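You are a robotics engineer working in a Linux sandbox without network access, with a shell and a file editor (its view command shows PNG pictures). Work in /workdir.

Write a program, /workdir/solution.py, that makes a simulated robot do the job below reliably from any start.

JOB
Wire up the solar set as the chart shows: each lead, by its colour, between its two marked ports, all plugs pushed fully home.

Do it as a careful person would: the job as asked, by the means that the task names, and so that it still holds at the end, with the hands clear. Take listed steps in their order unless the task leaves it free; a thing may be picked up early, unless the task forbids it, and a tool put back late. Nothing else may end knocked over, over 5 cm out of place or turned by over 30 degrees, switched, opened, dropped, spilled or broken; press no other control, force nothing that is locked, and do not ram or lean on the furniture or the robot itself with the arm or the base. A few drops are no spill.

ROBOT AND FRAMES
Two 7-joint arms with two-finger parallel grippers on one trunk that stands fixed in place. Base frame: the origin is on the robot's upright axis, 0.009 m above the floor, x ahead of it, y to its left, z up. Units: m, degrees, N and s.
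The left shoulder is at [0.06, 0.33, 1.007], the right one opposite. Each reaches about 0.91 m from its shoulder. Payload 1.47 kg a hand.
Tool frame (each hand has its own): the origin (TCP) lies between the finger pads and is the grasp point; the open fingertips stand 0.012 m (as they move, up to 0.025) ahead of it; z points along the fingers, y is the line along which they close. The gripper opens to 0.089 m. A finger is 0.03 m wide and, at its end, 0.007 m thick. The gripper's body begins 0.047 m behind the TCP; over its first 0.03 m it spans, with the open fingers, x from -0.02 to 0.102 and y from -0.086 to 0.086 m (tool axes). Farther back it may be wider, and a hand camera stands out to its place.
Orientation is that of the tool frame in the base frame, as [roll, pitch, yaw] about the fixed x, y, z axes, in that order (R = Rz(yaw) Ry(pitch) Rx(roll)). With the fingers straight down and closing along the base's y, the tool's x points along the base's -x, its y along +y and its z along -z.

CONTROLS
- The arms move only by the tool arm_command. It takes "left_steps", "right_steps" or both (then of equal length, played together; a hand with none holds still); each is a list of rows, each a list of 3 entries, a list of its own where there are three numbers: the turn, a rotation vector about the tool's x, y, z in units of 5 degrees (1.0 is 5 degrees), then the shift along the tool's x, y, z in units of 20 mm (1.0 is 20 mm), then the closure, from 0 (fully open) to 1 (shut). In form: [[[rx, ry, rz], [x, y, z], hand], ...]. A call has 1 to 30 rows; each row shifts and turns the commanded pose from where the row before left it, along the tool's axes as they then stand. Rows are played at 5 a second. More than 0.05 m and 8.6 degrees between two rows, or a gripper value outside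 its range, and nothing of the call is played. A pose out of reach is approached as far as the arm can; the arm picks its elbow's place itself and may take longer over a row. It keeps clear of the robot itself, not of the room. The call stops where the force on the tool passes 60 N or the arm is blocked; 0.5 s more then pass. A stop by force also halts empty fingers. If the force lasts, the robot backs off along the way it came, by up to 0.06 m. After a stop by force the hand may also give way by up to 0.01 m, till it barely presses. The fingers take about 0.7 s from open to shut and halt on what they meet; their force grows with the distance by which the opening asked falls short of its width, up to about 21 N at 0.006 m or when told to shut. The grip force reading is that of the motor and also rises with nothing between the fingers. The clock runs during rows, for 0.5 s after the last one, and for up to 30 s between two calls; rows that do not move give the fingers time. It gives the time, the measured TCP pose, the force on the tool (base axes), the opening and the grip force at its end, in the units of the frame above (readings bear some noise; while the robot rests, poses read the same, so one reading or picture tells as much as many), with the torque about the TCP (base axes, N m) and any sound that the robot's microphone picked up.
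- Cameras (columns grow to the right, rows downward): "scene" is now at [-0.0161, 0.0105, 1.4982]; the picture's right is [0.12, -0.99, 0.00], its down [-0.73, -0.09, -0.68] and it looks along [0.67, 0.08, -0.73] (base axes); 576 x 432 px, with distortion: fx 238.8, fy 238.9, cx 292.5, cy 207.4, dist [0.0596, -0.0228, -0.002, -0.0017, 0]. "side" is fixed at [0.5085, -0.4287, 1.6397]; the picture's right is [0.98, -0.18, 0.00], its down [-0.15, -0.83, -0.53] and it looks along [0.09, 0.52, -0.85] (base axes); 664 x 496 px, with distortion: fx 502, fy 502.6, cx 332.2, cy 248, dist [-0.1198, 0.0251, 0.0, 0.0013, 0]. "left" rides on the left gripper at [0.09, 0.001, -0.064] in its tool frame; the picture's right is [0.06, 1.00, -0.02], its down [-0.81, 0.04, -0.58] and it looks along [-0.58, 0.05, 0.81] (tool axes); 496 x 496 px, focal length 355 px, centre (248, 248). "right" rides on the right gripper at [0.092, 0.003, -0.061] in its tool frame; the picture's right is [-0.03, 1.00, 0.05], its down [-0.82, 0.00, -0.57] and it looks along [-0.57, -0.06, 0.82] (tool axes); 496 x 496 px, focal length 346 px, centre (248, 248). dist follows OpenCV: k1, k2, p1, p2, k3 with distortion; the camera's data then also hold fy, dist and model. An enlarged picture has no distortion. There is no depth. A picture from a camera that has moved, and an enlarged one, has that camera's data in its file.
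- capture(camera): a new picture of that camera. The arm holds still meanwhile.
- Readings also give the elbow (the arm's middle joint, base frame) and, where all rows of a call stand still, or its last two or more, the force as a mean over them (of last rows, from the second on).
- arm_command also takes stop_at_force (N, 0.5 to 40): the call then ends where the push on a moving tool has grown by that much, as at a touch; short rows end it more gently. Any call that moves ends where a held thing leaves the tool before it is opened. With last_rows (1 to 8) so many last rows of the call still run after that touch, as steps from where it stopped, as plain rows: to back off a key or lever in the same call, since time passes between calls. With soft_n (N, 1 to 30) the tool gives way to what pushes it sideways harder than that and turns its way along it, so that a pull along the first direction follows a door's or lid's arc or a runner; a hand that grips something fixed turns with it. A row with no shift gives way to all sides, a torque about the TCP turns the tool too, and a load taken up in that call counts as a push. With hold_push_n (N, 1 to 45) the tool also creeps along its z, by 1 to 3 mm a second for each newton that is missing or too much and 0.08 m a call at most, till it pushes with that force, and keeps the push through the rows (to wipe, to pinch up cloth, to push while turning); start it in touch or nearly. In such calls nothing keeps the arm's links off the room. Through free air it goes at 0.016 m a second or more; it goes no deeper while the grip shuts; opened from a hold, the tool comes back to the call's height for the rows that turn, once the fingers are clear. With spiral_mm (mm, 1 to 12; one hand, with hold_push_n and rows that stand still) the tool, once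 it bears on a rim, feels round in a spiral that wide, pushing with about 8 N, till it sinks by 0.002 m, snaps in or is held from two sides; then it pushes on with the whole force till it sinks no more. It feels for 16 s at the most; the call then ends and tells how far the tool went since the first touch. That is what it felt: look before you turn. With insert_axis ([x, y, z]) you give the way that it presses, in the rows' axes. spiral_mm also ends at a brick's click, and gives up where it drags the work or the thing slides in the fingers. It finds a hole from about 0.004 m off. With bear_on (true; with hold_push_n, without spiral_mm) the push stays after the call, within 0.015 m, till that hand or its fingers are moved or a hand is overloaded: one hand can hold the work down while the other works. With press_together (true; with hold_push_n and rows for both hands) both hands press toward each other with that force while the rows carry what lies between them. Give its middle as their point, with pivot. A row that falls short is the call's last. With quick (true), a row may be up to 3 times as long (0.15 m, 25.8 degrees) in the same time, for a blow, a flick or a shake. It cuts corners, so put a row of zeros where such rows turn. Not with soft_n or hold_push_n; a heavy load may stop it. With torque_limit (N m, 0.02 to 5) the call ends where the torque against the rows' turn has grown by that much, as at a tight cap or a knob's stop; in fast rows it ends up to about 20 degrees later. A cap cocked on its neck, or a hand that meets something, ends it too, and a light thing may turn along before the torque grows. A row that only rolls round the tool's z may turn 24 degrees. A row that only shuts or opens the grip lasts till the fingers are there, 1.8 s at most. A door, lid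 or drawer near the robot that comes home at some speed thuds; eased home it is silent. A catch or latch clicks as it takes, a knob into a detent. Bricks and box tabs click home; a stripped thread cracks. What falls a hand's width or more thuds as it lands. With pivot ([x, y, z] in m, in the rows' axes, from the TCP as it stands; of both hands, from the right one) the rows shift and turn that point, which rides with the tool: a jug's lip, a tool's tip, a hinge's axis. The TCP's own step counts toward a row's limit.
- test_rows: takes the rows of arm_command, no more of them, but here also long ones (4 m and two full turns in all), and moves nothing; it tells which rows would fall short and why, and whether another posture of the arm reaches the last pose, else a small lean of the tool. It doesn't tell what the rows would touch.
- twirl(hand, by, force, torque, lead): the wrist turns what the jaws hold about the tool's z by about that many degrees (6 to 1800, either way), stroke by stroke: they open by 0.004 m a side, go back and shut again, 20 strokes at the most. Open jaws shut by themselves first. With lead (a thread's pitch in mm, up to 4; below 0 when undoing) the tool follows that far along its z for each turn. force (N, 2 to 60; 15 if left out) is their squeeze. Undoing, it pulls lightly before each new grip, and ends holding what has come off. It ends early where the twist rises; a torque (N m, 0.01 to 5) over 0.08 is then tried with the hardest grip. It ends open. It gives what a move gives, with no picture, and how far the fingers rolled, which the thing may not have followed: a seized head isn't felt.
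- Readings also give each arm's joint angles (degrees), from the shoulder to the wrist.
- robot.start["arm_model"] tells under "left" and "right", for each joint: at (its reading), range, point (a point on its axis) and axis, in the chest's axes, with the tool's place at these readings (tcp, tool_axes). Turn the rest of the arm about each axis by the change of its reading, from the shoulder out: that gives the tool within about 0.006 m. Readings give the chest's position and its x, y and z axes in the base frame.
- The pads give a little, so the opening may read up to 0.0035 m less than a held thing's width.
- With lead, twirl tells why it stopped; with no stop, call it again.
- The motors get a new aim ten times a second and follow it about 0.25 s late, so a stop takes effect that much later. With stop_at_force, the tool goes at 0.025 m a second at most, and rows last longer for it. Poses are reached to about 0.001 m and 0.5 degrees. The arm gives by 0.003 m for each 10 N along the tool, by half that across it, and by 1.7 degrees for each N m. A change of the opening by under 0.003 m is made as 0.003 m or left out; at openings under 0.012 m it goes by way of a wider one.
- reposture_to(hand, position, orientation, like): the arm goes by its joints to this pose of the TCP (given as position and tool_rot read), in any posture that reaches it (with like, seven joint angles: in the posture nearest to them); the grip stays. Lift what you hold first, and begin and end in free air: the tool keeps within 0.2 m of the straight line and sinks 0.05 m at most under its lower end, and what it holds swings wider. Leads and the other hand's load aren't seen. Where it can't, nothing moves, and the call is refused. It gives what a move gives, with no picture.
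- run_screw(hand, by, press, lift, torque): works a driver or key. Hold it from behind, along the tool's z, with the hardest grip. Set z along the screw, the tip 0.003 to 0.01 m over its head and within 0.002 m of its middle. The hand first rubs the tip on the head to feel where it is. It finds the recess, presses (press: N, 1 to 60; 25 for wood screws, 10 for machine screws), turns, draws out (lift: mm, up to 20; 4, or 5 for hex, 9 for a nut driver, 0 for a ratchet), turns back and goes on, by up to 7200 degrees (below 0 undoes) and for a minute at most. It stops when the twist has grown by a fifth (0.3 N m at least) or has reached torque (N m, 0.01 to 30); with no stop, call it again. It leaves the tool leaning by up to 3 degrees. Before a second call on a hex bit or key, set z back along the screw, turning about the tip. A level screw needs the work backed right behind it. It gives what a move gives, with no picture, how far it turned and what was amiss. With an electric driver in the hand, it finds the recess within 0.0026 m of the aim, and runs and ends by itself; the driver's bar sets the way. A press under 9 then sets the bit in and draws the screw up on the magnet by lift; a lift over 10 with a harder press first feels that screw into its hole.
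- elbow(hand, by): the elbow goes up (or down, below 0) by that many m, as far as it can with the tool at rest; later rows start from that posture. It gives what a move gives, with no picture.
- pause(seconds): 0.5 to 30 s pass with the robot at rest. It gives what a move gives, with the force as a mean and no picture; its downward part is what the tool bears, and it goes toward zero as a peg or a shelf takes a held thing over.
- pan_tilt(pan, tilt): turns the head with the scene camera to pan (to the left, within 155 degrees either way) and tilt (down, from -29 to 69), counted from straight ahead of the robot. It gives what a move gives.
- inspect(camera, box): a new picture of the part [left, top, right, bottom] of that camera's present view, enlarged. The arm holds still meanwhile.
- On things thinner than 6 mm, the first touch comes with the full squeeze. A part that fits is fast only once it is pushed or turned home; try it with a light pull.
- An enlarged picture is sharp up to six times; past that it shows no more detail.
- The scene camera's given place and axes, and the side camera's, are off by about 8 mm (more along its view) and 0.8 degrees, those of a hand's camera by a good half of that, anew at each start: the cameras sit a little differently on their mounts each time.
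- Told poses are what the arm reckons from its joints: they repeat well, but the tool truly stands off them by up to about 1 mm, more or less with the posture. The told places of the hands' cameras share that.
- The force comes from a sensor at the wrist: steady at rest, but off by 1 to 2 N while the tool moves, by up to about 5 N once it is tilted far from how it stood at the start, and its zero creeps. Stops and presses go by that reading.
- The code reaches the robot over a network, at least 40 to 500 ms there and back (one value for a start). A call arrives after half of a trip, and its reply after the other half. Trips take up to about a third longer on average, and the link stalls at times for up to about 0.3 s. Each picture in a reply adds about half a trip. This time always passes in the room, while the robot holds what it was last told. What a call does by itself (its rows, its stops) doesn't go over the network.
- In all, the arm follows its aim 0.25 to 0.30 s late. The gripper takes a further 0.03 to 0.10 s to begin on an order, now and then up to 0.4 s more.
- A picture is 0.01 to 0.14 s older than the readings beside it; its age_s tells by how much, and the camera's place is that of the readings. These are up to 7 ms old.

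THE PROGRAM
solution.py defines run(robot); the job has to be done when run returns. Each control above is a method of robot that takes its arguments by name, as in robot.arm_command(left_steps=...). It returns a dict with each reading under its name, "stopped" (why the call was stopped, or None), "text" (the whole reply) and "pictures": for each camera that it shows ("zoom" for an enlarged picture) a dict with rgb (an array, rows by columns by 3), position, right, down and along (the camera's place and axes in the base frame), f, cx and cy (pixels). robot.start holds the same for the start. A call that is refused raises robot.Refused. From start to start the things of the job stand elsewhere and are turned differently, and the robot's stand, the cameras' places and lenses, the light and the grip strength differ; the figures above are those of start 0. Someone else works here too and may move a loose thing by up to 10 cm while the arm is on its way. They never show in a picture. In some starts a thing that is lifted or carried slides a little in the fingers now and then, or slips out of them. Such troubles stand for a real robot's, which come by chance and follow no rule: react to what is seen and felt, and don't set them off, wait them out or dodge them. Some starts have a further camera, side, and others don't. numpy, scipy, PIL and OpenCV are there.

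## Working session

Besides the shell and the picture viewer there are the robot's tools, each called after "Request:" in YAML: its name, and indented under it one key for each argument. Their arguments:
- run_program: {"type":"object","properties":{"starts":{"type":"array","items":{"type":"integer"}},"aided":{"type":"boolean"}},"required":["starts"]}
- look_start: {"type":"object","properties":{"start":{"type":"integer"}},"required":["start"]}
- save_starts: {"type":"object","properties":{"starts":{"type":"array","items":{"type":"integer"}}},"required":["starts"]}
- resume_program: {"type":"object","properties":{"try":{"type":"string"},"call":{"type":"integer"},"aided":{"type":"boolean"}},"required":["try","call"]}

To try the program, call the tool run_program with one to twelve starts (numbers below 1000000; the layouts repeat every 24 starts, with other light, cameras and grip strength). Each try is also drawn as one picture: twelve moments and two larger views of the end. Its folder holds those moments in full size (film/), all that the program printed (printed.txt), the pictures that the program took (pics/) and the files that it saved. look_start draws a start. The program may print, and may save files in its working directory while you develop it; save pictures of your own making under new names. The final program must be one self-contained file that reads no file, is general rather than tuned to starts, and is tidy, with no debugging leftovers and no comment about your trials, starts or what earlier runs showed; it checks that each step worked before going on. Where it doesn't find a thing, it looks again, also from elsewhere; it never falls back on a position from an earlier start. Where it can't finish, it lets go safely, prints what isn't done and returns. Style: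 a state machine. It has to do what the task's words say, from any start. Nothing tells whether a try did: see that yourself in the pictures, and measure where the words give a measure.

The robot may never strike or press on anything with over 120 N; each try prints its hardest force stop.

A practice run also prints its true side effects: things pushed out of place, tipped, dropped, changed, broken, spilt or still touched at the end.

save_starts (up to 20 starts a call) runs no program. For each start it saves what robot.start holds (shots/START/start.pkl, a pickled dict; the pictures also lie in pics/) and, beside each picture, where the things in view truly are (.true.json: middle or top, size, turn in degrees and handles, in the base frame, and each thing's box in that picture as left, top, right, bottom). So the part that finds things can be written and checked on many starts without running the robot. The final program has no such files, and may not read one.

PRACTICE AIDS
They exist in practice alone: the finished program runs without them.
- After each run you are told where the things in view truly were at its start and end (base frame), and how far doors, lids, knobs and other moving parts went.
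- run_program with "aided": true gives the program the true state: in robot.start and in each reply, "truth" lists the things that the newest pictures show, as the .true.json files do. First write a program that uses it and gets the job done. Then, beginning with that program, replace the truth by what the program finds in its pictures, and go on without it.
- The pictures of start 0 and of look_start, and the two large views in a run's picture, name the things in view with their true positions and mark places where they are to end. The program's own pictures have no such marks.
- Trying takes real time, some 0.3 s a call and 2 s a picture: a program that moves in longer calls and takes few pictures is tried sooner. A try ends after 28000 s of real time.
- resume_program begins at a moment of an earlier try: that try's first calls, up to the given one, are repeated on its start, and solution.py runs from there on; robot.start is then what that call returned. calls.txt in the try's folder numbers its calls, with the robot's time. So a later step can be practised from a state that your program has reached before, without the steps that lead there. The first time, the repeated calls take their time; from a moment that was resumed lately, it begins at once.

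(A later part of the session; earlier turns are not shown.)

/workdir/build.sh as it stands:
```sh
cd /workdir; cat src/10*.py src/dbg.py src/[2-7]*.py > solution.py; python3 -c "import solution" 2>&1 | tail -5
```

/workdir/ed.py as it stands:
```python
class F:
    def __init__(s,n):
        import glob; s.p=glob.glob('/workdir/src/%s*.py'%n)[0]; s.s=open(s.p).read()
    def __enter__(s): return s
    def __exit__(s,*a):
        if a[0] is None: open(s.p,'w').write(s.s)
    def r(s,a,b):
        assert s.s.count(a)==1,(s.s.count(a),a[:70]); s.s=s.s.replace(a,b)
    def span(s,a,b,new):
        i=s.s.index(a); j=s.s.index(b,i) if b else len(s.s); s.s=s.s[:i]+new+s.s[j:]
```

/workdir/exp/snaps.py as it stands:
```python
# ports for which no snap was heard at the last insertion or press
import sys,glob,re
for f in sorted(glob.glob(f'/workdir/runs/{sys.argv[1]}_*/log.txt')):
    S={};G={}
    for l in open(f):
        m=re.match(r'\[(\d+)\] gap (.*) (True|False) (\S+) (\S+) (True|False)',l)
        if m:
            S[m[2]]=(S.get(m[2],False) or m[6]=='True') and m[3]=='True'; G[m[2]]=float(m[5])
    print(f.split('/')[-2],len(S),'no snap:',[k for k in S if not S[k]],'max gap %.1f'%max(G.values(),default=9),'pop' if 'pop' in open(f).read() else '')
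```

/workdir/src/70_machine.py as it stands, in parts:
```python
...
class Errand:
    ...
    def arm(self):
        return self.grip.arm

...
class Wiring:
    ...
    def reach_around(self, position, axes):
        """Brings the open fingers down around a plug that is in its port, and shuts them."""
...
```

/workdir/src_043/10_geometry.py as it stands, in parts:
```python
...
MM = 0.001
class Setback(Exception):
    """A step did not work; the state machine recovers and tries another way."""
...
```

```bash
cd /workdir && python3 - <<'E'
from ed import F
with F('70') as f:
    f.r('''        if arm.width < 2 * MM:
            port.filled = port.home = False
            raise Setback(f'there is no plug in {port}')
''','')
    f.r('''        self.reach_around(start, axes)
''','''        self.reach_around(start, axes)
        if arm.width < 2 * MM and not errand.presses:
            port.filled = False
            raise Setback(f'there is no plug in {port}')
''')
E
sh build.sh; cat src/40*; sed -n 80,230p src/60*
```

```text
# ---------------------------------------------------------------- finding the leads

HUES = {'red': (-45, 24), 'yellow': (24, 85), 'green': (85, 182), 'blue': (182, 275)}
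BODY_LENGTH = 26 * MM
CORD_WIDTH = 4 * MM
CORD_STEP = 5 * MM      # between the points of a traced cord
# Usual width and height of the body, and length of the metal tip, of each kind of plug.
PLUG_SIZES = {'round': (12.5 * MM, 11.5 * MM, 8.7 * MM), 'usb_a': (16.3 * MM, 9.0 * MM, 8.5 * MM),
              'usb_c': (13.2 * MM, 9.0 * MM, 6.5 * MM)}


def plug_kind(colour, width):
    if colour != 'black':
        return 'round'
    return 'usb_a' if width > 14.7 * MM else 'usb_c'


@dataclass(eq=False)
class Plug:
    colour: str
    middle: np.ndarray      # of its body
    heading: float          # in which its tip points
    score: float = 0.0
    width: float = 0.0
    length: float = BODY_LENGTH

    def point(self, along, left=0.0):
        return (self.middle + np.multiply.outer(along, ahead(self.heading))
                + np.multiply.outer(left, leftward(self.heading)))


def lead_layers(image, ground, step, black_expected):
    """For each colour of lead, how surely (0 to 1) each pixel shows it against the ground.

    What is dark beside another lead counts as its shadow, unless the black lead is expected there."""
    hue, saturation = hue_and_saturation(image, ground)
    brightness = ((image + 2) / (ground + 2)).max(-1)
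    within = {colour: (hue - low) % 360 < high - low for colour, (low, high) in HUES.items()}
    chroma = saturation * brightness - np.where(within['blue'], 0.22, 0.1)      # shadows and gloss are bluish
    vivid = np.clip((saturation - 0.2) / 0.2, 0, 1) * np.clip(chroma / 0.08, 0, 1)
    layers = {colour: vivid * within[colour] for colour in HUES}
    plain = (vivid < 0.5) & ~grown(opened(vivid > 0.8, MM / step), 3.5 * MM / step)     # clear of the other leads
    grey = image.mean(-1) + 2
    sharp = grey < 0.62 * cv2.dilate(np.minimum(grey, ground.mean(-1) * 1.2), disc(MM / step + 2))
    dark = (brightness < 0.4 + 0.12 * step / MM) | closed(sharp, 1.5 * MM / step) & (brightness < 0.54)
    core = opened(dark & plain | (brightness < 0.42) & (vivid < 0.3) & black_expected, MM / step)
    rim = ndimage.binary_propagation(core, mask=core | sharp & (brightness < 0.62) & plain)
    glossy = opened(closed(rim, 9 * MM / step) & (grey < 0.82 * ground.mean(-1)) & (vivid < 0.5), 4.5 * MM / step)
    matt = np.clip((0.68 - brightness) / 0.16, 0, 1) * (1 - vivid) * (grown(core, 4 * MM / step) | rim)
    black = np.maximum(matt, glossy | ndimage.binary_fill_holes(matt > 0.5) & closed(matt > 0.5, 3 * MM / step) & (matt < 0.5))
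    parts, count = ndimage.label(grown(black > 0.5, 6 * MM / step))
    areas = ndimage.sum(black, parts, range(count + 1)) * (step / MM) ** 2
    layers['black'] = black * (areas > (100 if black_expected else 220))[parts]
    cover = np.max(list(layers.values()), 0)        # a plug goes on under a cord that lies on it
    return {colour: np.maximum(layer, cover * closed(layer > 0.5, 3 * MM / step)).astype(np.float32)
            for colour, layer in layers.items()}


def other_colours(colour):
    return [other for other in COLOURS if other != colour]


def grid(alongs, lefts):
    return np.stack(np.meshgrid(alongs, lefts), -1).reshape(-1, 2) * MM


def falling_edge(profile, places):
    """Where a profile falls most steeply."""
    fall = -np.gradient(profile)
    near = (np.abs(places - places[fall.argmax()]) < 1.0 * MM) & (fall >= 0.5 * fall.max())
    return float(np.average(places[near], weights=fall[near])) if fall.max() > 0 else float(places.mean())


def held_shoulder(view, colour, width, guess, heading):
    """The middle of the body's front of a plug between the fingers, and by how many degrees it sits askew."""
    sheet = Sheet(guess + UP * 2 * MM, ahead(heading), leftward(heading), 30 * MM, 32 * MM, 0.15 * MM)
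    light = np.log(cv2.GaussianBlur(sheet.draw([view])[0], (0, 0), 2) + 5)
    if colour == 'black':
        ink = -light.mean(-1)
    else:
        ink = light @ np.cos(np.radians(np.mean(HUES[colour]) - np.array([0, 120, 240])))
    fall = -np.array(np.gradient(ink)[::-1])
    fall /= np.sqrt(np.hypot(*fall) + 1e-3)
    corner, flat = 2.2 * MM, width / 2 - 2.2 * MM
    outline = [(0, left) for left in np.linspace(-flat, flat, 9)]
    outline += [(side * angle, side * flat) for side in (1, -1) for angle in (20, 40, 60, 80)]
    fits = []
    for skew in range(-24, 25, 2):
        score = 0
        for angle, left in outline:
            outward = ahead(skew + angle)[:2]
            cell = np.int32(np.round(((leftward(skew) * left - ahead(skew) * corner)[:2] + outward * corner) / sheet.step))
            score = score + np.roll(np.tensordot(outward, fall, 1), -cell, (1, 0))
        fits.append((*peaks(score, 9, -np.inf, 1)[0], skew))
    _, col, row, skew = max(fits)
    return at_height(sheet.point(col, row), guess[2]), skew


class TopView:
    """The table redrawn from above at the height of the plugs' middles, with the leads marked."""

    def __init__(self, sheet, views, bare, sought):
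        self.sheet, self.eye = sheet, views[0].origin
        image, seen = sheet.draw(views)
        self.image = cv2.GaussianBlur(image, (0, 0), 0.7)
        self.visible = seen & bare
        layers = lead_layers(self.image, self.ground(), sheet.step, sought == 'black')
        self.layers = {colour: layer * self.visible for colour, layer in layers.items()}
        self.hanging = np.zeros(sheet.shape, np.float32)     # where a cord is known to be off the table

    def ground(self):
        """The colour that each pixel would have without the leads."""
        usual = np.median(self.image[self.visible] if self.visible.any() else self.image[0], 0)
        skip = max(int(3 * MM / self.sheet.step), 1)
        coarse = np.where(self.visible[..., None], self.image, usual)[::skip, ::skip]
        coarse = cv2.copyMakeBorder(np.uint8(coarse), 12, 12, 12, 12, cv2.BORDER_REFLECT)
        return cv2.resize(cv2.medianBlur(coarse, 23)[12:-12, 12:-12].astype(np.float32), self.sheet.shape[::-1])

    def smear(self, point, direction, height):
        """How much wider a thing of this height looks in that direction, seen at a slant."""
        sight = point - self.eye
        return 0.7 * height * np.abs(direction @ sight / sight[2])

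    def plugs(self, colour):
        """The loose plugs of one colour, the surest first."""
        layer, step = self.layers[colour], self.sheet.step
        solid = cv2.GaussianBlur(layer, (0, 0), 4.5 * MM / step)
        found = [self.plug_at(colour, self.sheet.point(col, row))
                 for _, col, row in peaks(solid, int(12 * MM / step), 0.55, 12)]
        plugs = []
        for plug in sorted(found, key=lambda plug: -plug.score):
            if plug.score > 0.62 and all(level_distance(plug.middle, other.middle) > 0.012 for other in plugs):
                plugs.append(self.sharpened(plug))
        return plugs

    def plug_at(self, colour, point):
        """The best fit near a point of a plug's outline: a body, bare around, with a boot behind."""
        plug = Plug(colour, point, 0.0)
        spare = 1.5 if colour == 'black' else 0
        for turns, shifts in ((np.arange(0, 360, 15), grid(range(-8, 9, 2), (-2, 0, 2))),
                              (np.arange(-12, 13, 3), grid((-1, 0, 1), (-1, 0, 1)))):
            middle, heading, plug.score = plug.middle, plug.heading, -9
            for angle in heading + turns:
                frame = np.array([ahead(angle), leftward(angle)])
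                long, wide = self.smear(point, frame, 10) / 2
                parts = [(1.0, grid(np.linspace(-10 - long, 10 + long, 6), (-4 - wide, 0, 4 + wide))),
                         (-0.5, grid(range(-10, 11, 4), (-9 - wide - spare, 9 + wide + spare))),
                         (-0.4, grid((16.5 + long, 19 + long, 24 + long), (-4, 0, 4))),
                         (-0.2, grid((-17 - long, -21 - long), (-6.5 - wide, 6.5 + wide))),
                         (0.35, grid((-16 - long, -19 - long, -22, -25, -28), (0,)))]
                middles = middle + shifts @ frame
                scores = sum(weight * self.sheet.read(self.layers[colour], middles[:, None] + spots @ frame).mean(1)
                             for weight, spots in parts) - 0.35
                if scores.max() > plug.score:
                    plug.middle, plug.heading, plug.score = middles[scores.argmax()], wrap(angle), float(scores.max())
        return plug

    def ink(self, colour):
        return -np.log(self.image.mean(-1) + 5) if colour == 'black' else self.layers[colour]

    def body_end(self, plug, way, least, most):
        """How far ahead of (way 1) or behind (way -1) the plug's middle its body ends."""
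        along, ink = np.arange(least, most, 0.2 * MM), self.ink(plug.colour)
        return falling_edge(sum(self.sheet.read(ink, plug.point(way * along, left * MM))
                                for left in (-4.8, -4, 4, 4.8)), along)

    def area(self, colours, point, heading, alongs, lefts):
        """How many square mm of a patch about a point, given in mm along and left of a heading, show these leads."""
        patch = point + grid(alongs, lefts) @ [ahead(heading), leftward(heading)]
        shown = np.max([self.sheet.read(self.layers[colour], patch) for colour in colours], 0) > 0.6
        return float(shown.sum() * alongs.step * lefts.step)

    def sharpened(self, plug):
        """The plug with its pose and size taken from the four edges of its body."""
        ink = self.ink(plug.colour)
        across = np.arange(4, 13.5, 0.2) * MM
        stations = np.arange(-9, 10, 3) * MM
        sides = np.array([[side * falling_edge(self.sheet.read(ink, plug.point(station, side * across)), across)
                           for side in (1, -1)] for station in stations])
        centres = sides.mean(1)
        slope = np.median([(centres[j] - centres[i]) / (stations[j] - stations[i])
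                           for i, j in itertools.combinations(range(len(stations)), 2) if j > i + 1])
        plug.middle = plug.point(0.0, np.median(centres - slope * stations))
        plug.heading += float(np.clip(np.degrees(slope), -10, 10))
        plug.width = np.median(sides[:, 0] - sides[:, 1]) - self.smear(plug.middle, leftward(plug.heading), 9 * MM)
        rear = self.body_end(plug, -1, 9 * MM, (21 if plug.colour == 'black' else 17.5) * MM)
        front = self.body_end(plug, 1, 22.5 * MM - rear, 31 * MM - rear)
        plug.middle = plug.point((front - rear) / 2)
        plug.length = float(np.clip(front + rear - self.smear(plug.middle, ahead(plug.heading), 9 * MM), 0.024, 0.030))
        return plug

    def cord(self, colour, *ends):
        """Points along one lead from end to end; the first end, or both, may be given."""
        parts, count = ndimage.label(opened(self.layers[colour] > 0.5, MM / self.sheet.step))
        in_the_open = opened(self.visible, 0.02 / self.sheet.step)      # not just a shadow between two devices
        areas = ndimage.sum(in_the_open, parts, range(count + 1)) * self.sheet.step ** 2
        points = self.sheet.points[(parts > 0) & (areas[parts] > 50 * MM ** 2)]
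        if len(points) < 50:
            return np.zeros((0, 3))
        cells = np.unique(np.round(points / 0.008), axis=0, return_inverse=True)[1].ravel()
        points = np.stack([np.bincount(cells, column) / np.bincount(cells) for column in points.T], 1)
        gaps = np.linalg.norm(points[:, None] - points, axis=-1)
        pieces = csgraph.connected_components(gaps < 0.15, directed=False)[1]
        keep = pieces == np.bincount(pieces).argmax()
        points, gaps = points[keep], gaps[keep][:, keep]
        ways, steps = csgraph.dijkstra(gaps * (1 + gaps / 0.04), directed=False, return_predecessors=True)
        given = [np.linalg.norm(points - end, axis=1).argmin() for end in ends]
        first = given[0] if given else ways.max(1).argmax()
        path = given[1:] or [ways[first].argmax()]
        while path[-1] != first:
            path.append(steps[first, path[-1]])
        line = points[path[::-1]]
        run = np.append(0, np.cumsum(np.linalg.norm(np.diff(line, axis=0), axis=1)))
        even = np.stack([np.interp(np.arange(0, run[-1], CORD_STEP), run, column) for column in line.T], 1)
        return ndimage.gaussian_filter1d(even, 1.2, axis=0, mode='nearest')

    def hanging_cord(self, colour, sockets, plugs):
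        """Points along a lead from the first of the sockets that it hangs from; redraws it where it truly is."""
        line = self.cord(colour, sockets[0])
        run = np.arange(len(line)) * CORD_STEP
        rise = np.interp(np.minimum(run, run[::-1]) if len(sockets) == 2 else run, (0, 0.05, 0.15), (0.032, 0.025, 0))
        line = line + (self.eye - line) * (rise / (self.eye[2] - line[:, 2]))[:, None]
        self.layers[colour] = np.max([self.sheet.stroke(np.vstack([sockets[0], line, *sockets[1:]]), 3 * MM)] + [
            self.sheet.stroke(plug.point(np.array([-8 * MM, 8 * MM])), plug.width) for plug in plugs], 0)
        for point in line[rise > 5 * MM]:
            self.hanging = np.maximum(self.hanging, self.sheet.stroke([point, point], 0.04))
        return line
        half = int(opening / 2 / MM) + 9
        under = range(-17, 18, 2) if tilt == 0 else range(-6, 24, 2) if tilt == 20 else range(-10, 14, 2)
        crowd = view.area(other_colours(colour), point, way, under, range(-half, half + 1))
        raised = on_plug and crowd > 10
        unease = min(crowd / 60, 2) + 0.5 + tilt / 30 if raised else min(crowd / 20, 6) + abs(tilt - 20) / 60
        for arm in arms:
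            comfort = arm.kinematics.comfort(position, axes)
            awkward = abs(wrap(way - heading_of(point - arm.kinematics.shoulder)))
            cost = unease + (skew / 45) ** 2 + max(0.08 - comfort, 0) * 25 + max(awkward - 90, 0) / 60
            if comfort > 0.01:
                grips.append(Grip(arm, position, axes, opening, cost, crowd, raised=raised))
    return min(grips, key=lambda grip: grip.cost, default=None)


def cord_grip(bench, view, colour, cord, index):
    """The best grip of either arm on a cord at one of its points, or None."""
    heading = heading_of(cord[index - 2] - cord[index + 2])
    return drag_grip(bench, view, bench.arms, colour, cord[index], heading, CORD_WIDTH)


def trailed(line, shift):
    """Where the points of a limp cord end up when its last point is drawn along a shift."""
    line = line.copy()
    lengths = np.linalg.norm(np.diff(line, axis=0), axis=1)
    for _ in range(8):
        line[-1] += shift / 8
        for i in range(len(line) - 2, -1, -1):
            line[i] = line[i + 1] + unit(line[i] - line[i + 1]) * lengths[i]
    return line


def hindrance(line, plugs):
    """How much a cord along this line is in the way of the fingers that are to take these plugs."""
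    cost = 0.0
    for plug in plugs:
        gaps = np.linalg.norm((line[:, None] - plug.point(np.array([0.005, -0.015, -0.04])))[..., :2], axis=-1).min(0)
        cost += np.max(np.clip(2 - gaps / 0.017, 0, 1) * (1, 1, 0.5))
    return float(cost)


def resting_cost(bench, view, plug, port):
    """How badly a place suits a plug that is to be taken from there to its port."""
    pose, socket = plug_pose(bench, plug), socket_pose(bench, port)
    comfort = max(min(arm.kinematics.comfort(*pose), arm.kinematics.comfort(*socket) * 10) for arm in bench.arms)
    crowd = view.area(other_colours(plug.colour), plug.middle, plug.heading, range(-28, 33, 3), range(-24, 25, 3))
    return (max(0.018 - bench.clearance(*pose, 0.025), 0) * 150 + max(0.04 - comfort, 0) * 100
            + max(0.045 - bench.table_margin(plug.middle), 0) * 150 + crowd / 70)


def end_plug(colour, line):
    """The plug with which a lead along this line begins."""
    return Plug(colour, line[0] + unit(line[1] - line[0]) * BODY_LENGTH / 2, heading_of(line[0] - line[1]))


def following(line):
    """The share of a sideways move of a cord's first point that each of its points makes."""
    return np.clip(1 - np.arange(len(line)) * CORD_STEP / 0.25, 0, 1)[:, None]


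def shoved(line, shift):
    """Where a springy cord ends up when its first point is shifted: it bends sideways, but passes a push on."""
    along = unit(line[min(40, len(line) - 1)] - line[0])
    push = along * max(shift @ along, 0)
    return line + push + following(line) * (shift - push)


def nears_edge(bench, line, moved):
    """Whether a move takes a cord to the table's edge, or the plug at its end close to it."""
    margin = np.where(np.arange(len(line)) < len(line) - 8, 0.006, 0.025)
    return np.any(bench.table_margin(moved) < np.minimum(bench.table_margin(line) - 2 * MM, margin))


def best_drag(bench, view, port, tail, rest, tether, others, chance):
    """Cost, shift and turn for the hand that holds the last point of a lead's tail, to bring its plug into the open.

    `rest` is the lead beyond the hold, `tether` the place where that is fast, if it is."""
    hold = tail[-1]
    links = tail[np.unique(np.linspace(0, len(tail) - 1, max(len(tail) // 6, 2)).astype(int))]
    to_port = wrap(bench.heading - heading_of(links[0] - links[1]))
    hindrance_now = hindrance(np.vstack([tail, rest]), others)
    best = (np.inf, np.zeros(3), 0.0)
    for left, out in itertools.product(np.arange(-0.12, 0.121, 0.03), np.arange(0.055, 0.176, 0.02)):
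        goal = at_height(bench.spot(bench.left_of(hold) + left, out), hold[2])
        shift = goal - hold
        if bench.table_margin(goal) < 0.02 or not 0.02 < np.linalg.norm(shift) < 0.135:
            continue
        if tether is not None and level_distance(goal, tether) > max(0.85 * len(rest) * CORD_STEP,
                                                                     level_distance(hold, tether)):
            continue
        limp, beyond = trailed(links, shift), shoved(rest, shift)
        slack = level_distance(beyond[-1], rest[-1])
        if tether is not None:      # the slack has nowhere to go but outward
            share = np.linspace(0, 1, len(rest))[:, None]
            beyond += (rest[-1] - beyond[-1]) * share - ahead(bench.heading) * 0.6 * slack * np.sin(np.pi * share)
        brushed = view.sheet.read(view.hanging, np.linspace(hold, goal, 12)).mean()
        hugging = np.clip((0.045 - bench.out_of(limp)) / 0.03, 0, 1).sum()
        base = (np.linalg.norm(shift) * (6 + 50 * brushed) + 8 * slack + 0.7 * hugging
                + 1.5 * (hindrance(np.vstack([limp, beyond]), others) - hindrance_now) + chance())
        for turn in (0.0, float(np.clip(to_port, -35, 35))):
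            stiff = goal + Rotation.from_euler('z', turn, degrees=True).apply(links - hold)
            swung = beyond + np.radians(turn) * np.cross(UP, beyond - goal) * following(rest)
            if (nears_edge(bench, rest, beyond) or nears_edge(bench, rest, swung)
                    or nears_edge(bench, tail[::-1], shoved(tail[::-1], shift))):
                continue
            cost = base + abs(turn) / 200
            for line in (stiff if len(tail) < 40 else limp, limp if len(tail) > 12 else links + shift):
                plug = end_plug(port.colour, line)
                cost += resting_cost(bench, view, plug, port) / 2 + level_distance(plug.middle, port.point)
            best = min(best, (cost, shift, turn), key=lambda option: option[0])
    return best


def best_clearing(bench, line, index, plug, others, chance):
    """Cost, shift and turn for the hand that holds a lead at one of its points, to take it off another's plug."""
    bulge = np.exp(-0.5 * ((np.arange(len(line)) - index) * CORD_STEP / 0.06) ** 2)[:, None]
    across = heading_of(line[index + 2] - line[index - 2]) + 90
    best = (np.inf, np.zeros(3), 0.0)
    for turn, length in itertools.product((-30, 0, 30, 150, 180, 210), (0.035, 0.05)):
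        shift = ahead(across + turn) * length
        moved = line + bulge * shift
        if bench.out_of(moved[index]) > 0.05 and not nears_edge(bench, line, moved):
            stretch = np.linalg.norm(np.diff(moved, axis=0), axis=1).sum() - (len(line) - 1) * CORD_STEP
            cost = 1.5 * hindrance(moved, [plug]) + hindrance(moved, others) - hindrance(line, others)
            best = min(best, (cost + 30 * max(stretch, 0) + chance(), shift, 0.0), key=lambda option: option[0])
    return best


def hauling_way(bench, view, arm, port, tether, cord):
    """Cost and poses for the open fingers to draw a cord that hangs from the table along its top, past the port."""
    side = np.sign(bench.left_of(port.point) - bench.left_of(tether))
    far = np.clip(bench.left_of(port.point) + side * SPARE_LENGTH, *np.add(bench.table_edges[:2], (0.04, -0.04)))
    options = []
    for hold in cord[(bench.table_margin(cord) > 0.02) & (bench.out_of(cord) > 0.08)][::2]:
        out = bench.out_of(hold)
        for last_out in (out, (out + 0.09) / 2, 0.09):
            corners = [at_height(hold, bench.table), bench.spot(far - side * 0.14, out), bench.spot(far, last_out)]
            heels = np.vstack([np.linspace(a, b, 5) for a, b in zip(corners, corners[1:])])
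            swept = view.sheet.stroke(heels + ahead(bench.heading) * 5 * MM, 0.03)
            cost = sum((swept * view.layers[colour]).sum() for colour in other_colours(port.colour)) / 200
            options.append((cost + 4 * (out + last_out), heels))
    cost, heels = min(options, key=lambda option: option[0], default=(np.inf, []))
    poses, shoulder = [], arm.kinematics.shoulder
    for heel in heels:
        axes = tool_axes(heading_of(heel - shoulder), np.interp(level_distance(heel, shoulder), (0.4, 0.85), (5, 50)))
        poses.append((heel - axes @ HEEL, axes))
        if arm.kinematics.comfort(*poses[-1]) < 0.01 or bench.clearance(*poses[-1], 0.05) < 5 * MM:
            return cost + 20 * level_distance(heel, heels[-1]), poses[:-1]
    return cost, poses
```

Request:
run_program:
  starts: [81,74,77,84,79,93]

```text
start 81: the program ran to its end; ended at 1467 s after 1108 calls; force stops 0; side effects: blue lead a on the floor; blue lead b on the floor; picture: runs/045_start81/film.png
truly, at the start (base frame, m): yellow lead middle [0.707, 0.274, 0.74]; yellow plug middle [0.704, 0.412, 0.742], turned 26.0 degrees; yellow plug middle [0.682, 0.133, 0.742], turned 177.0 degrees; red lead middle [0.616, 0.285, 0.74]; red plug middle [0.666, 0.42, 0.742], turned -22.0 degrees; red plug middle [0.59, 0.144, 0.742], turned 179.0 degrees; blue lead middle [0.56, 0.054, 0.739]; blue plug middle [0.542, 0.325, 0.742], turned -20.0 degrees; blue plug middle [0.563, -0.222, 0.742], turned 174.0 degrees; green lead middle [0.613, -0.205, 0.739]; green plug middle [0.647, -0.009, 0.742], turned -14.0 degrees; green plug middle [0.626, -0.401, 0.742], turned -165.0 degrees; black lead middle [0.691, -0.083, 0.739]; black plug middle [0.653, 0.06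, 0.741], turned 22.0 degrees; black plug middle [0.689, -0.23, 0.741], turned 166.0 degrees
truly, at the end (base frame, m): yellow lead middle [0.641, 0.366, 0.763]; yellow plug middle [0.712, 0.432, 0.774], turned -89.0 degrees; yellow plug middle [0.71, 0.291, 0.774], turned -91.0 degrees; red lead middle [0.635, 0.189, 0.766]; red plug middle [0.711, 0.235, 0.774], turned -90.0 degrees; red plug middle [0.713, 0.136, 0.774], turned -90.0 degrees; blue lead middle [0.576, -0.131, 0.001]; blue plug middle [0.494, -0.217, 0.003], turned 125.0 degrees; blue plug middle [0.42, 0.051, 0.003], turned -76.0 degrees; green lead middle [0.63, -0.088, 0.756]; green plug middle [0.713, 0.038, 0.774], turned -90.0 degrees; green plug middle [0.713, -0.212, 0.774], turned -90.0 degrees; black lead middle [0.631, -0.06, 0.769]; black plug middle [0.713, -0.01, 0.774], turned -90.0 degrees; black plug middle [0.708, -0.112, 0.775], turned -91.0 degrees
Not done: the blue lead is not home in HOUSE BATTERY FAN.
Not done: the blue lead is not home in CABIN FAN POWER.

start 74: the program ran to its end; ended at 1183 s after 957 calls; force stops 0; side effects: none; picture: runs/045_start74/film.png
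truly, at the start (base frame, m): yellow lead middle [0.559, 0.538, 0.737]; yellow plug middle [0.504, 0.668, 0.74], turned 12.0 degrees; yellow plug middle [0.642, 0.426, 0.74], turned -168.0 degrees; red lead middle [0.562, 0.46, 0.739]; red plug middle [0.606, 0.594, 0.74], turned -28.0 degrees; red plug middle [0.58, 0.323, 0.74], turned -146.0 degrees; blue lead middle [0.554, 0.147, 0.736]; blue plug middle [0.497, 0.399, 0.74], turned -28.0 degrees; blue plug middle [0.607, -0.122, 0.74], turned -172.0 degrees; green lead middle [0.637, 0.0, 0.737]; green plug middle [0.632, 0.195, 0.74], turned 16.0 degrees; green plug middle [0.692, -0.179, 0.74], turned -142.0 degrees; black lead middle [0.638, 0.093, 0.74]; black plug middle [0.688, 0.219, 0.738], turned -11.0 degrees; black plug middle [0.688, -0.012, 0.739], turned -120.0 degrees
truly, at the end (base frame, m): yellow lead middle [0.557, 0.519, 0.76]; yellow plug middle [0.606, 0.615, 0.773], turned -76.0 degrees; yellow plug middle [0.635, 0.477, 0.772], turned -77.0 degrees; red lead middle [0.584, 0.359, 0.761]; red plug middle [0.648, 0.421, 0.773], turned -78.0 degrees; red plug middle [0.67, 0.328, 0.773], turned -77.0 degrees; blue lead middle [0.626, 0.055, 0.749]; blue plug middle [0.681, 0.279, 0.773], turned -77.0 degrees; blue plug middle [0.77, -0.122, 0.773], turned -78.0 degrees; green lead middle [0.639, 0.09, 0.752]; green plug middle [0.692, 0.229, 0.773], turned -76.0 degrees; green plug middle [0.746, -0.014, 0.773], turned -78.0 degrees; black lead middle [0.636, 0.112, 0.762]; black plug middle [0.703, 0.181, 0.772], turned -77.0 degrees; black plug middle [0.722, 0.083, 0.773], turned -77.0 degrees

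start 77: the program ran to its end; ended at 1148 s after 871 calls; force stops 0; side effects: none; picture: runs/045_start77/film.png
truly, at the start (base frame, m): yellow lead middle [0.745, -0.103, 0.737]; yellow plug middle [0.852, -0.006, 0.738], turned -49.0 degrees; yellow plug middle [0.643, -0.206, 0.738], turned 137.0 degrees; red lead middle [0.702, -0.159, 0.738]; red plug middle [0.765, -0.03, 0.738], turned -21.0 degrees; red plug middle [0.641, -0.286, 0.738], turned 143.0 degrees; blue lead middle [0.602, -0.326, 0.735]; blue plug middle [0.677, -0.072, 0.738], turned -35.0 degrees; blue plug middle [0.492, -0.571, 0.738], turned 132.0 degrees; green lead middle [0.404, -0.485, 0.735]; green plug middle [0.553, -0.367, 0.738], turned -61.0 degrees; green plug middle [0.34, -0.66, 0.738], turned 179.0 degrees; black lead middle [0.405, -0.564, 0.735]; black plug middle [0.486, -0.456, 0.736], turned -51.0 degrees; black plug middle [0.437, -0.682, 0.737], turned -138.0 degrees
truly, at the end (base frame, m): yellow lead middle [0.733, -0.123, 0.765]; yellow plug middle [0.836, -0.093, 0.769], turned -1.0 degrees; yellow plug middle [0.754, -0.208, 0.769], turned 87.0 degrees; red lead middle [0.637, -0.248, 0.759]; red plug middle [0.722, -0.254, 0.77], turned -125.0 degrees; red plug middle [0.667, -0.337, 0.769], turned -126.0 degrees; blue lead middle [0.457, -0.483, 0.744]; blue plug middle [0.639, -0.377, 0.769], turned -124.0 degrees; blue plug middle [0.404, -0.712, 0.769], turned -126.0 degrees; green lead middle [0.468, -0.489, 0.752]; green plug middle [0.611, -0.417, 0.769], turned -123.0 degrees; green plug middle [0.466, -0.622, 0.769], turned -123.0 degrees; black lead middle [0.482, -0.455, 0.761]; black plug middle [0.584, -0.456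, 0.769], turned -125.0 degrees; black plug middle [0.517, -0.534, 0.774], turned -124.0 degrees

start 84: the program ran to its end; ended at 1122 s after 947 calls; force stops 0; side effects: none; picture: runs/045_start84/film.png
truly, at the start (base frame, m): yellow lead middle [0.623, 0.076, 0.743]; yellow plug middle [0.645, 0.215, 0.745], turned 2.0 degrees; yellow plug middle [0.613, -0.068, 0.745], turned 179.0 degrees; red lead middle [0.662, 0.075, 0.743]; red plug middle [0.71, 0.212, 0.745], turned -16.0 degrees; red plug middle [0.627, -0.067, 0.745], turned 172.0 degrees; blue lead middle [0.597, -0.109, 0.742]; blue plug middle [0.566, 0.175, 0.745], turned 4.0 degrees; blue plug middle [0.613, -0.395, 0.745], turned -177.0 degrees; green lead middle [0.587, -0.359, 0.742]; green plug middle [0.599, -0.16, 0.745], turned -6.0 degrees; green plug middle [0.527, -0.545, 0.745], turned 141.0 degrees; black lead middle [0.632, -0.399, 0.742]; black plug middle [0.655, -0.251, 0.744], turned -9.0 degrees; black plug middle [0.609, -0.548, 0.744], turned 171.0 degrees
truly, at the end (base frame, m): yellow lead middle [0.656, 0.145, 0.769]; yellow plug middle [0.738, 0.201, 0.779], turned -98.0 degrees; yellow plug middle [0.717, 0.062, 0.779], turned -99.0 degrees; red lead middle [0.625, -0.025, 0.77]; red plug middle [0.708, 0.003, 0.779], turned -99.0 degrees; red plug middle [0.695, -0.089, 0.779], turned -98.0 degrees; blue lead middle [0.556, -0.326, 0.755]; blue plug middle [0.687, -0.14, 0.779], turned -98.0 degrees; blue plug middle [0.627, -0.546, 0.779], turned -98.0 degrees; green lead middle [0.577, -0.303, 0.762]; green plug middle [0.68, -0.191, 0.78], turned -98.0 degrees; green plug middle [0.643, -0.437, 0.779], turned -99.0 degrees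; black lead middle [0.584, -0.281, 0.769]; black plug middle [0.672, -0.241, 0.779], turned -99.0 degrees; black plug middle [0.654, -0.338, 0.781], turned -98.0 degrees

start 79: the program ran to its end; ended at 1297 s after 1122 calls; force stops 0; side effects: none; picture: runs/045_start79/film.png
truly, at the start (base frame, m): yellow lead middle [0.676, 0.2, 0.749]; yellow plug middle [0.685, 0.335, 0.751], turned -31.0 degrees; yellow plug middle [0.662, 0.072, 0.751], turned 132.0 degrees; red lead middle [0.645, 0.322, 0.748]; red plug middle [0.638, 0.467, 0.751], turned 3.0 degrees; red plug middle [0.652, 0.177, 0.751], turned -177.0 degrees; blue lead middle [0.561, 0.034, 0.748]; blue plug middle [0.613, 0.313, 0.751], turned -16.0 degrees; blue plug middle [0.523, -0.248, 0.751], turned 178.0 degrees; green lead middle [0.613, -0.129, 0.748]; green plug middle [0.636, 0.047, 0.751], turned -60.0 degrees; green plug middle [0.59, -0.325, 0.751], turned 166.0 degrees; black lead middle [0.628, -0.242, 0.75]; black plug middle [0.681, -0.105, 0.75], turned -34.0 degrees; black plug middle [0.626, -0.386, 0.75], turned -171.0 degrees
truly, at the end (base frame, m): yellow lead middle [0.62, 0.337, 0.773]; yellow plug middle [0.691, 0.411, 0.784], turned -89.0 degrees; yellow plug middle [0.691, 0.27, 0.784], turned -89.0 degrees; red lead middle [0.625, 0.181, 0.767]; red plug middle [0.691, 0.213, 0.784], turned -89.0 degrees; red plug middle [0.694, 0.116, 0.783], turned -90.0 degrees; blue lead middle [0.592, -0.133, 0.76]; blue plug middle [0.694, 0.066, 0.784], turned -89.0 degrees; blue plug middle [0.697, -0.343, 0.784], turned -89.0 degrees; green lead middle [0.613, -0.117, 0.764]; green plug middle [0.695, 0.017, 0.784], turned -89.0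 degrees; green plug middle [0.696, -0.233, 0.783], turned -89.0 degrees; black lead middle [0.616, -0.089, 0.774]; black plug middle [0.695, -0.033, 0.784], turned -90.0 degrees; black plug middle [0.694, -0.134, 0.782], turned -89.0 degrees

start 93: the program ran to its end; ended at 1629 s after 1208 calls; force stops 0; side effects: red lead a on the floor; red lead b on the floor; blue lead a on the floor; blue lead b on the floor; picture: runs/045_start93/film.png
truly, at the start (base frame, m): yellow lead middle [0.7, 0.134, 0.746]; yellow plug middle [0.702, 0.275, 0.748], turned 2.0 degrees; yellow plug middle [0.653, 0.008, 0.749], turned 151.0 degrees; red lead middle [0.699, 0.208, 0.748]; red plug middle [0.704, 0.346, 0.748], turned 26.0 degrees; red plug middle [0.641, 0.078, 0.748], turned 141.0 degrees; blue lead middle [0.587, 0.057, 0.746]; blue plug middle [0.566, 0.341, 0.748], turned 4.0 degrees; blue plug middle [0.627, -0.225, 0.748], turned -166.0 degrees; green lead middle [0.586, -0.091, 0.746]; green plug middle [0.593, 0.107, 0.749], turned 4.0 degrees; green plug middle [0.576, -0.289, 0.748], turned -177.0 degrees; black lead middle [0.66, -0.228, 0.745]; black plug middle [0.638, -0.084, 0.747], turned 28.0 degrees; black plug middle [0.665, -0.373, 0.747], turned 158.0 degrees
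truly, at the end (base frame, m): yellow lead middle [0.69, 0.336, 0.776]; yellow plug middle [0.717, 0.376, 0.779], turned -92.0 degrees; yellow plug middle [0.707, 0.236, 0.78], turned -97.0 degrees; red lead middle [0.34, 0.327, 0.007]; red plug middle [0.198, 0.319, 0.008], turned -106.0 degrees; red plug middle [0.474, 0.377, 0.009], turned 127.0 degrees; blue lead middle [0.497, 0.475, 0.007]; blue plug middle [0.344, 0.278, 0.009], turned -83.0 degrees; blue plug middle [0.449, 0.713, 0.009], turned -163.0 degrees; green lead middle [0.626, -0.165, 0.774]; green plug middle [0.697, -0.018, 0.78], turned -91.0 degrees; green plug middle [0.685, -0.268, 0.78], turned 87.0 degrees; black lead middle [0.615, -0.125, 0.763]; black plug middle [0.695, -0.066, 0.78], turned -91.0 degrees; black plug middle [0.684, -0.167, 0.782], turned -93.0 degrees
Not done: the red lead is not home in CHARGE CONTROLLER BATTERY.
Not done: the red lead is not home in HOUSE BATTERY CHARGE.
Not done: the blue lead is not home in HOUSE BATTERY FAN.
Not done: the blue lead is not home in CABIN FAN POWER.
```

```bash
cd /workdir && cp -r src src_045; python3 tale.py 045 | cut -c1-900; python3 exp/snaps.py 045; cat story.py
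```

```text
74: 0dusb.bla 1dbat.red 2dsol.yel 3Tusb 4Trad 5Tlam 6Tlan 7dfan.blu 8Tfan2 9Tfan 10Tout 11Tsol 12Tcha 13Tbat!room 14dbat.red 15Tbat
77: 0dsol.P 1drad.bla 2Tusb 3Trad 4Tlam 5Tlan 6dfan2.blu 7Tfan 8dfan2.blu!along 9Tfan2 10Tbat 11Tcha 12Tout 13dsol.yel 14Tsol
79: 0dsol.P 1dout.yel 2dusb.bla 3Tusb 4Trad!room 5drad.bla 6Trad!room 7Tbat 8Trad!room 9Tcha 10Trad!room 11drad.gre 12Trad 13Tlan 14Tlam 15Tfan2 16Tout 17Tsol!down 18Tsol!sit 19Tfan!room 20dfan.blu 21Tfan 22dsol.yel 23Tsol
81: 0dsol.yel 1drad.P 2dout.yel 3Tusb 4Tbat 5Tcha!room 6Tout 7Tsol!gone 8dfan.blu {heard: thud, thud} 9Tcha 10Tsol!gone 11Trad!room 12drad.bla 13drad.bla 14drad.bla!along 15drad.bla!along 16Hrad 17Trad 18Tlan rim2 19Tlam 20dsol.yel 21Tsol LOOK LOOK LOOK LOOK LOOK LOOK LOOK LOOK PRESS
84: 0dusb.bla 1drad.bla 2Tusb 3Trad 4Tlan 5Tcha!room 6dcha.red 7Tcha {m} 8Tbat 9Tout 10Tsol 11Tlam 12Tfan 13dfan2.blu 14Tfan2
93: 0dusb.bla 1drad.bla 2dcha.P 3dsol.P 4dbat.red 5Trad 6Tusb 7dlan.gre 8dlan.gre!way 9dlan.gre {m}!way 10dlan.gre!way 11dlan.gre {m}!way 12Tlam!room 13dlam.red 14dbat.red 15Tout 16Tlam 17Hlan {heard: thud, thud, thud, thu}!along 18dsol.yel {m} {slip} 19dsol.yel 20dsol.yel 21Tsol rim PRESS 22dlan.gre 23dlan.P 24Tlan LOOK LOOK LOOK LOOK LOOK LOOK LOOK LOOK PRESS PRESS PRESS
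045_start74 10 no snap: [] max gap 0.3 
045_start77 10 no snap: [] max gap 0.4 
045_start79 10 no snap: [] max gap 0.6 
045_start81 8 no snap: [] max gap 0.1 
045_start84 10 no snap: [] max gap 0.3 
045_start93 6 no snap: [] max gap 0.6 
# usage: story.py 019_start25 first last x0 x1 [cols] : surveys with the errand that followed
import sys,re,cv2,numpy as np
r=sys.argv[1]; a,b,x0,x1=map(int,sys.argv[2:6]); cols=int(sys.argv[6]) if len(sys.argv)>6 else 4
S=[]
for l in open(f'runs/{r}/log.txt'):
    m=re.match(r'\[(\d+)\] pic (\d+)',l)
    if m: S.append([int(m[2]),'#%d %s'%(len(S),m[1]),''])
    m=re.search(r">> (take|drag|haul)_\w+ \('(.*?)'",l)
    if m: S[-1][1]+=' %s %s'%(m[1],' '.join(m[2].split()[1:]))
    m=re.search(r'SETBACK (.*)',l)
    if m and S: S[-1][2]=m[1][4:44]
ims=[]; w=1500//cols
for n,t,s in S[a:b]:
    im=cv2.imread(f'runs/{r}/d{n:03d}_survey.jpg')[:,x0:x1]; im=cv2.resize(im,(w,im.shape[0]*w//im.shape[1]),interpolation=cv2.INTER_AREA)
    cv2.putText(im,t,(2,im.shape[0]-16),0,0.4,(0,0,0),1,16); cv2.putText(im,s,(2,im.shape[0]-3),0,0.4,(0,255,255),1,16); ims.append(im)
print(len(S)); ims+=[ims[0]*0]*(-len(ims)%cols)
cv2.imwrite('/tmp/m.png',np.vstack([np.hstack(ims[i:i+cols]) for i in range(0,len(ims),cols)]))
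```

```bash
cd /workdir && python3 story.py 045_start81 0 10 0 1100 2; grep -n -B14 "thud" runs/045_start81/log.txt | cut -c1-420; grep edges runs/045_start81/log.txt
```

```text
33
120-[530] adjust left [ 2.2  0.3  3.  -9.7  6.1 -5.9  0.  -0.2 -0.4 -0.5 -0.9  0.1  0.5] miss 0.12 0.23 SOLAR [0.723  0.2915 0.7736]
121-[530] >> take_plug ('CHARGE CONTROLLER SOLAR', 'left')
122-[540] SETBACK the yellow plug is no longer where it was seen
123-[540] >> recover 
124-[540] >> next_check 
125-[540] >> survey 
126-[544] pic 21
127-[544] >> choose 
128-[544] choose [('yellow', 'SOLAR', 'l', 'T', 0.0), ('red', 'CHARGE', 'l', 'T', 2.0), ('red', 'CHARGE', 'r', 'T', 4.2), ('blue', 'POWER', 'r', 'T', 13.8), ('blue', 'FAN', 'r', 'blu', 17.6), ('blue', 'FAN', 'r', 'blu', 17.6), ('blue', 'FAN', 'r', 'blu', 17.6), ('blue', 'FAN', 'r', 'blu', 17.5), ('blue', 'FAN', 'r', 'blu', 17.6), ('blue', 'FAN', 'r', 'blu', 17.6), ('blue', 'FAN', 'r', 'blu', 17.6), ('blue', 'FAN', 'l
129-[544] >> drag_lead ('HOUSE BATTERY FAN', 'left')
130-[552] drag blue False False [-0.0017  0.1514  0.006 ] [-0.0317  0.1515  0.006 ] turn -35 skew 0 tilt 20 crowd 0
131-[562] touch 0.1548 0.7369 [-0.1 -0.6  0.5] True
132-[564] drag width 0.0029 [-0.2 -0.2  1.7]
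133-[569] >> leave_lead 
134:[575] MSG left ['heard: thud, thud'] [0.5632 0.0225 0.8764] [ 0.  -0.2  0.2] 0.0165
[156] edges -0.476 0.492 0.198
```

View /tmp/m.png

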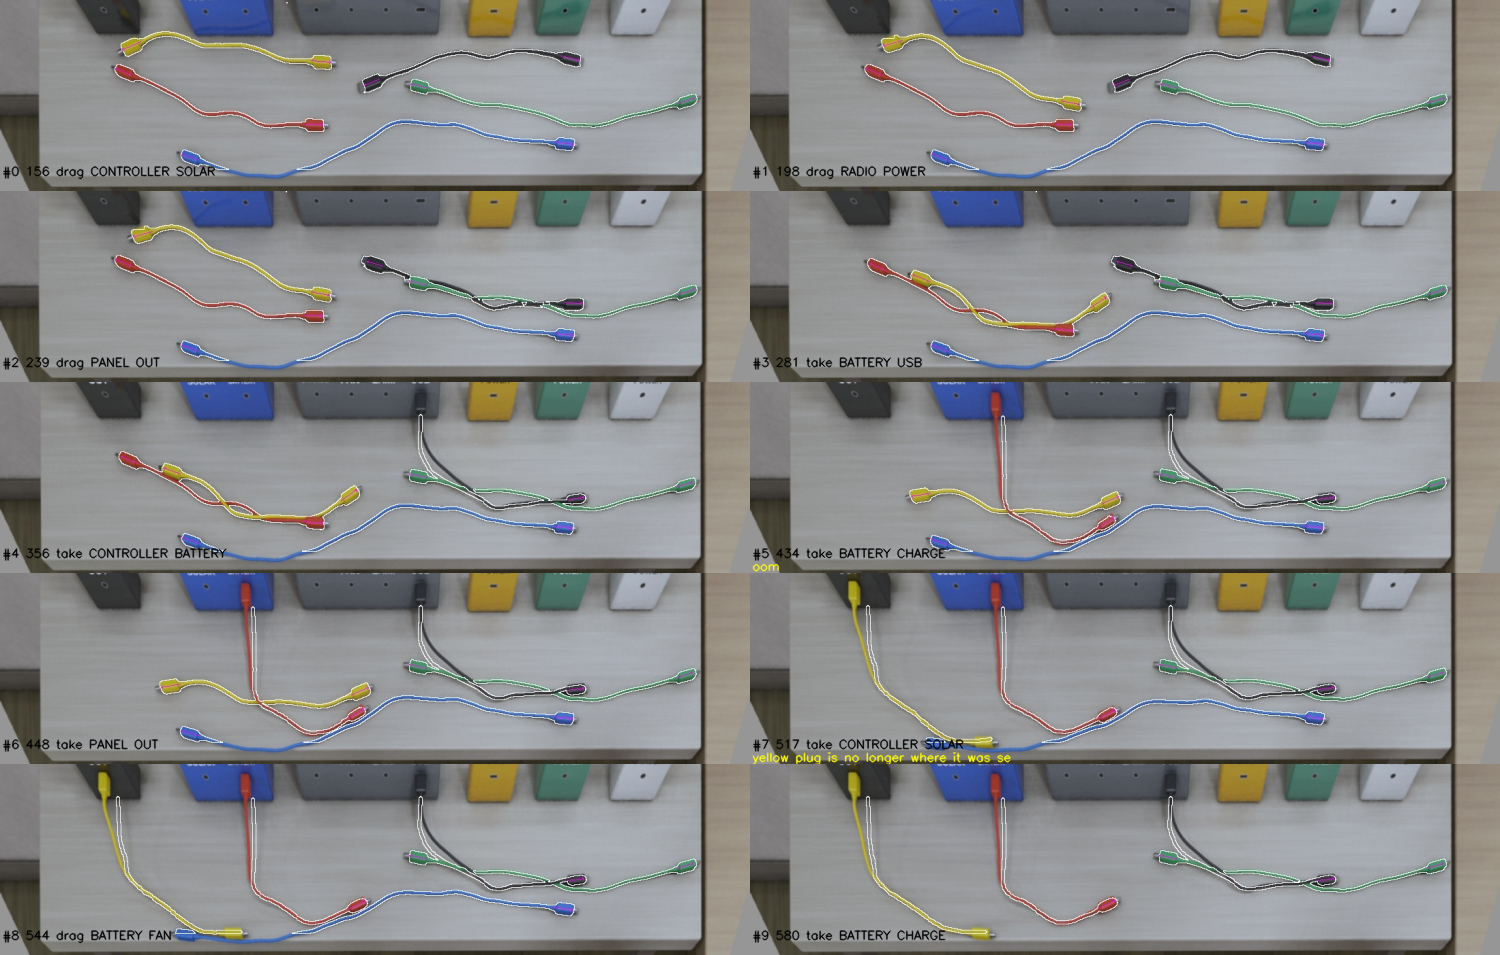

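```bash
cd /workdir && python3 story.py 045_start93 0 21 0 1100 3; grep -n -B6 "thud" runs/045_start93/log.txt | cut -c1-420; grep "edges\|MSG\|\] drag " runs/045_start93/log.txt | cut -c1-260
```

```text
35
229-[918] >> survey 
230-[924] pic 39
231-[924] >> choose 
232-[924] choose [('yellow', 'SOLAR', 'l', 'T', 2.2), ('red', 'CHARGE', 'l', 'T', 4.0), ('red', 'BATTERY', 'l', 'T', 6.5), ('blue', 'POWER', 'r', 'T', 6.8), ('blue', 'FAN', 'l', 'T', 9.9), ('blue', 'FAN', 'r', 'T', 11.6), ('green', 'POWER', 'l', 'H', -1.9), ('green', 'POWER', 'r', 'H', -3.6), ('green', 'POWER', 'l', 'gre', 12.0), ('green', 'POWER', 'l', 'gre', 13.5), ('green', 'POWER', 'l', 'gre', 14.5)]
233-[924] >> haul_lead ('CAMP LANTERN POWER', 'right')
234-[940] touch -2.5543 0.7408 [ 0.5 -0.1  0. ] True
235:[954] MSG right ['heard: thud, thud, thud, thud'] [ 0.5546 -0.3039  0.7692] [ 0.5  1.1 -0.6] 0.0501
[150] edges -0.476 0.49 0.198
[163] drag black False False [-0.1149  0.0514  0.006 ] [-0.0849  0.1382  0.006 ] turn 0 skew 0 tilt 40 crowd 0
[175] drag width 0.0023 [-0.1 -0.1  0.2]
[204] drag black False False [-0.2655  0.0431  0.006 ] [-0.3555  0.1347  0.006 ] turn 0 skew 0 tilt 40 crowd 0
[216] drag width 0.0029 [-0.1 -0.3  0.4]
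[251] drag red True False [0.0799 0.0706 0.006 ] [-0.0101  0.1567  0.006 ] turn 0 skew 0 tilt 20 crowd 0
[265] drag width 0.012 [-0.1  0.1  0.4]
[297] drag yellow True False [0.0075 0.0552 0.006 ] [-0.0525  0.1578  0.006 ] turn 35 skew 0 tilt 40 crowd 0
[308] drag width 0.0123 [ 0.  -0.1  0.3]
[340] drag red False False [0.1229 0.0871 0.006 ] [0.2429 0.0796 0.006 ] turn 0 skew 0 tilt 20 crowd 48
[352] drag width 0.0032 [ 0.  -0.2  0.1]
[540] drag green False False [-0.0977  0.1891  0.006 ] [-0.0977  0.1441  0.006 ] turn 0 skew 0 tilt 20 crowd 36
[552] drag width 0.0029 [-0.1 -0.2 -0.1]
[580] drag green False False [-0.094   0.1872  0.006 ] [-0.214  0.132  0.006] turn 35 skew 0 tilt 20 crowd 0
[601] drag green False False [-0.0873  0.179   0.006 ] [-0.1173  0.127   0.006 ] turn 35 skew 0 tilt 40 crowd 0
[606] MSG left ['left hand out of reach, approached as far as the arm can: row 10 (row 10: the arm is stretched; short by 0.012 m and 0.0 degrees)'] [ 0.5712 -0.0563  0.9805] [-0.2  0.  -0.4] 0.0168
[626] drag green False False [-0.0968  0.1904  0.006 ] [-0.2168  0.1352  0.006 ] turn 35 skew 0 tilt 20 crowd 0
[647] drag green False False [-0.0868  0.1781  0.006 ] [-0.1168  0.1262  0.006 ] turn 35 skew 0 tilt 40 crowd 0
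[652] MSG left ['left hand out of reach, approached as far as the arm can: row 10 (row 10: the arm is stretched; short by 0.008 m and 0.0 degrees)'] [ 0.5705 -0.056   0.9853] [-0.3 -0.3 -0.1] 0.0168
[701] drag red False False [0.1462 0.1206 0.006 ] [0.1744 0.1414 0.006 ] turn 0 skew 0 tilt 20 crowd 0
[715] drag width 0.0029 [-0.1 -0.1 -0.3]
[743] drag red False False [0.3341 0.0266 0.006 ] [0.3941 0.0999 0.006 ] turn 0 skew -35 tilt 45 crowd 0
[758] drag width 0.0029 [-0.1 -0.1 -0.3]
[954] MSG right ['heard: thud, thud, thud, thud'] [ 0.5546 -0.3039  0.7692] [ 0.5  1.1 -0.6] 0.0501
[976] drag yellow False False [0.3178 0.1641 0.006 ] [0.4378 0.1166 0.006 ] turn 35 skew 0 tilt 20 crowd 0
[990] drag width 0.0029 [-0.1  0.2 -0.1]
[1013] MSG left ['stopped in row 9 (left hand): the arm was blocked; the commanded pose is now the measured one'] [0.623  0.3986 0.9071] [  9.1  -4.7 -18.2] 0.0123
[1015] MSG left ['stopped (left hand): the held thing left the tool; the commanded pose is now the measured one'] [0.616  0.4253 0.9901] [0.9 3.1 7.3] 0.0104
[1027] drag yellow False False [0.3418 0.1819 0.006 ] [0.4318 0.1159 0.006 ] turn 35 skew 0 tilt 20 crowd 0
[1039] drag width 0.0029 [0.1 0.3 0.2]
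[1075] drag yellow False False [0.3907 0.1683 0.006 ] [0.2707 0.1132 0.006 ] turn 35 skew 0 tilt 20 crowd 0
[1087] drag width 0.0023 [ 0.1  0.2 -0.2]
[1236] drag green False False [-0.2884  0.1357  0.006 ] [-0.1984  0.1129  0.006 ] turn 35 skew 0 tilt 20 crowd 0
[1251] drag width 0.0029 [ 0.3 -0.1 -0.6]
[1285] drag green True False [-0.2305  0.1742  0.006 ] [-0.2005  0.1547  0.006 ] turn 35 skew 0 tilt 20 crowd 0
[1297] drag width 0.0112 [ 0.5  0.  -0.4]
```

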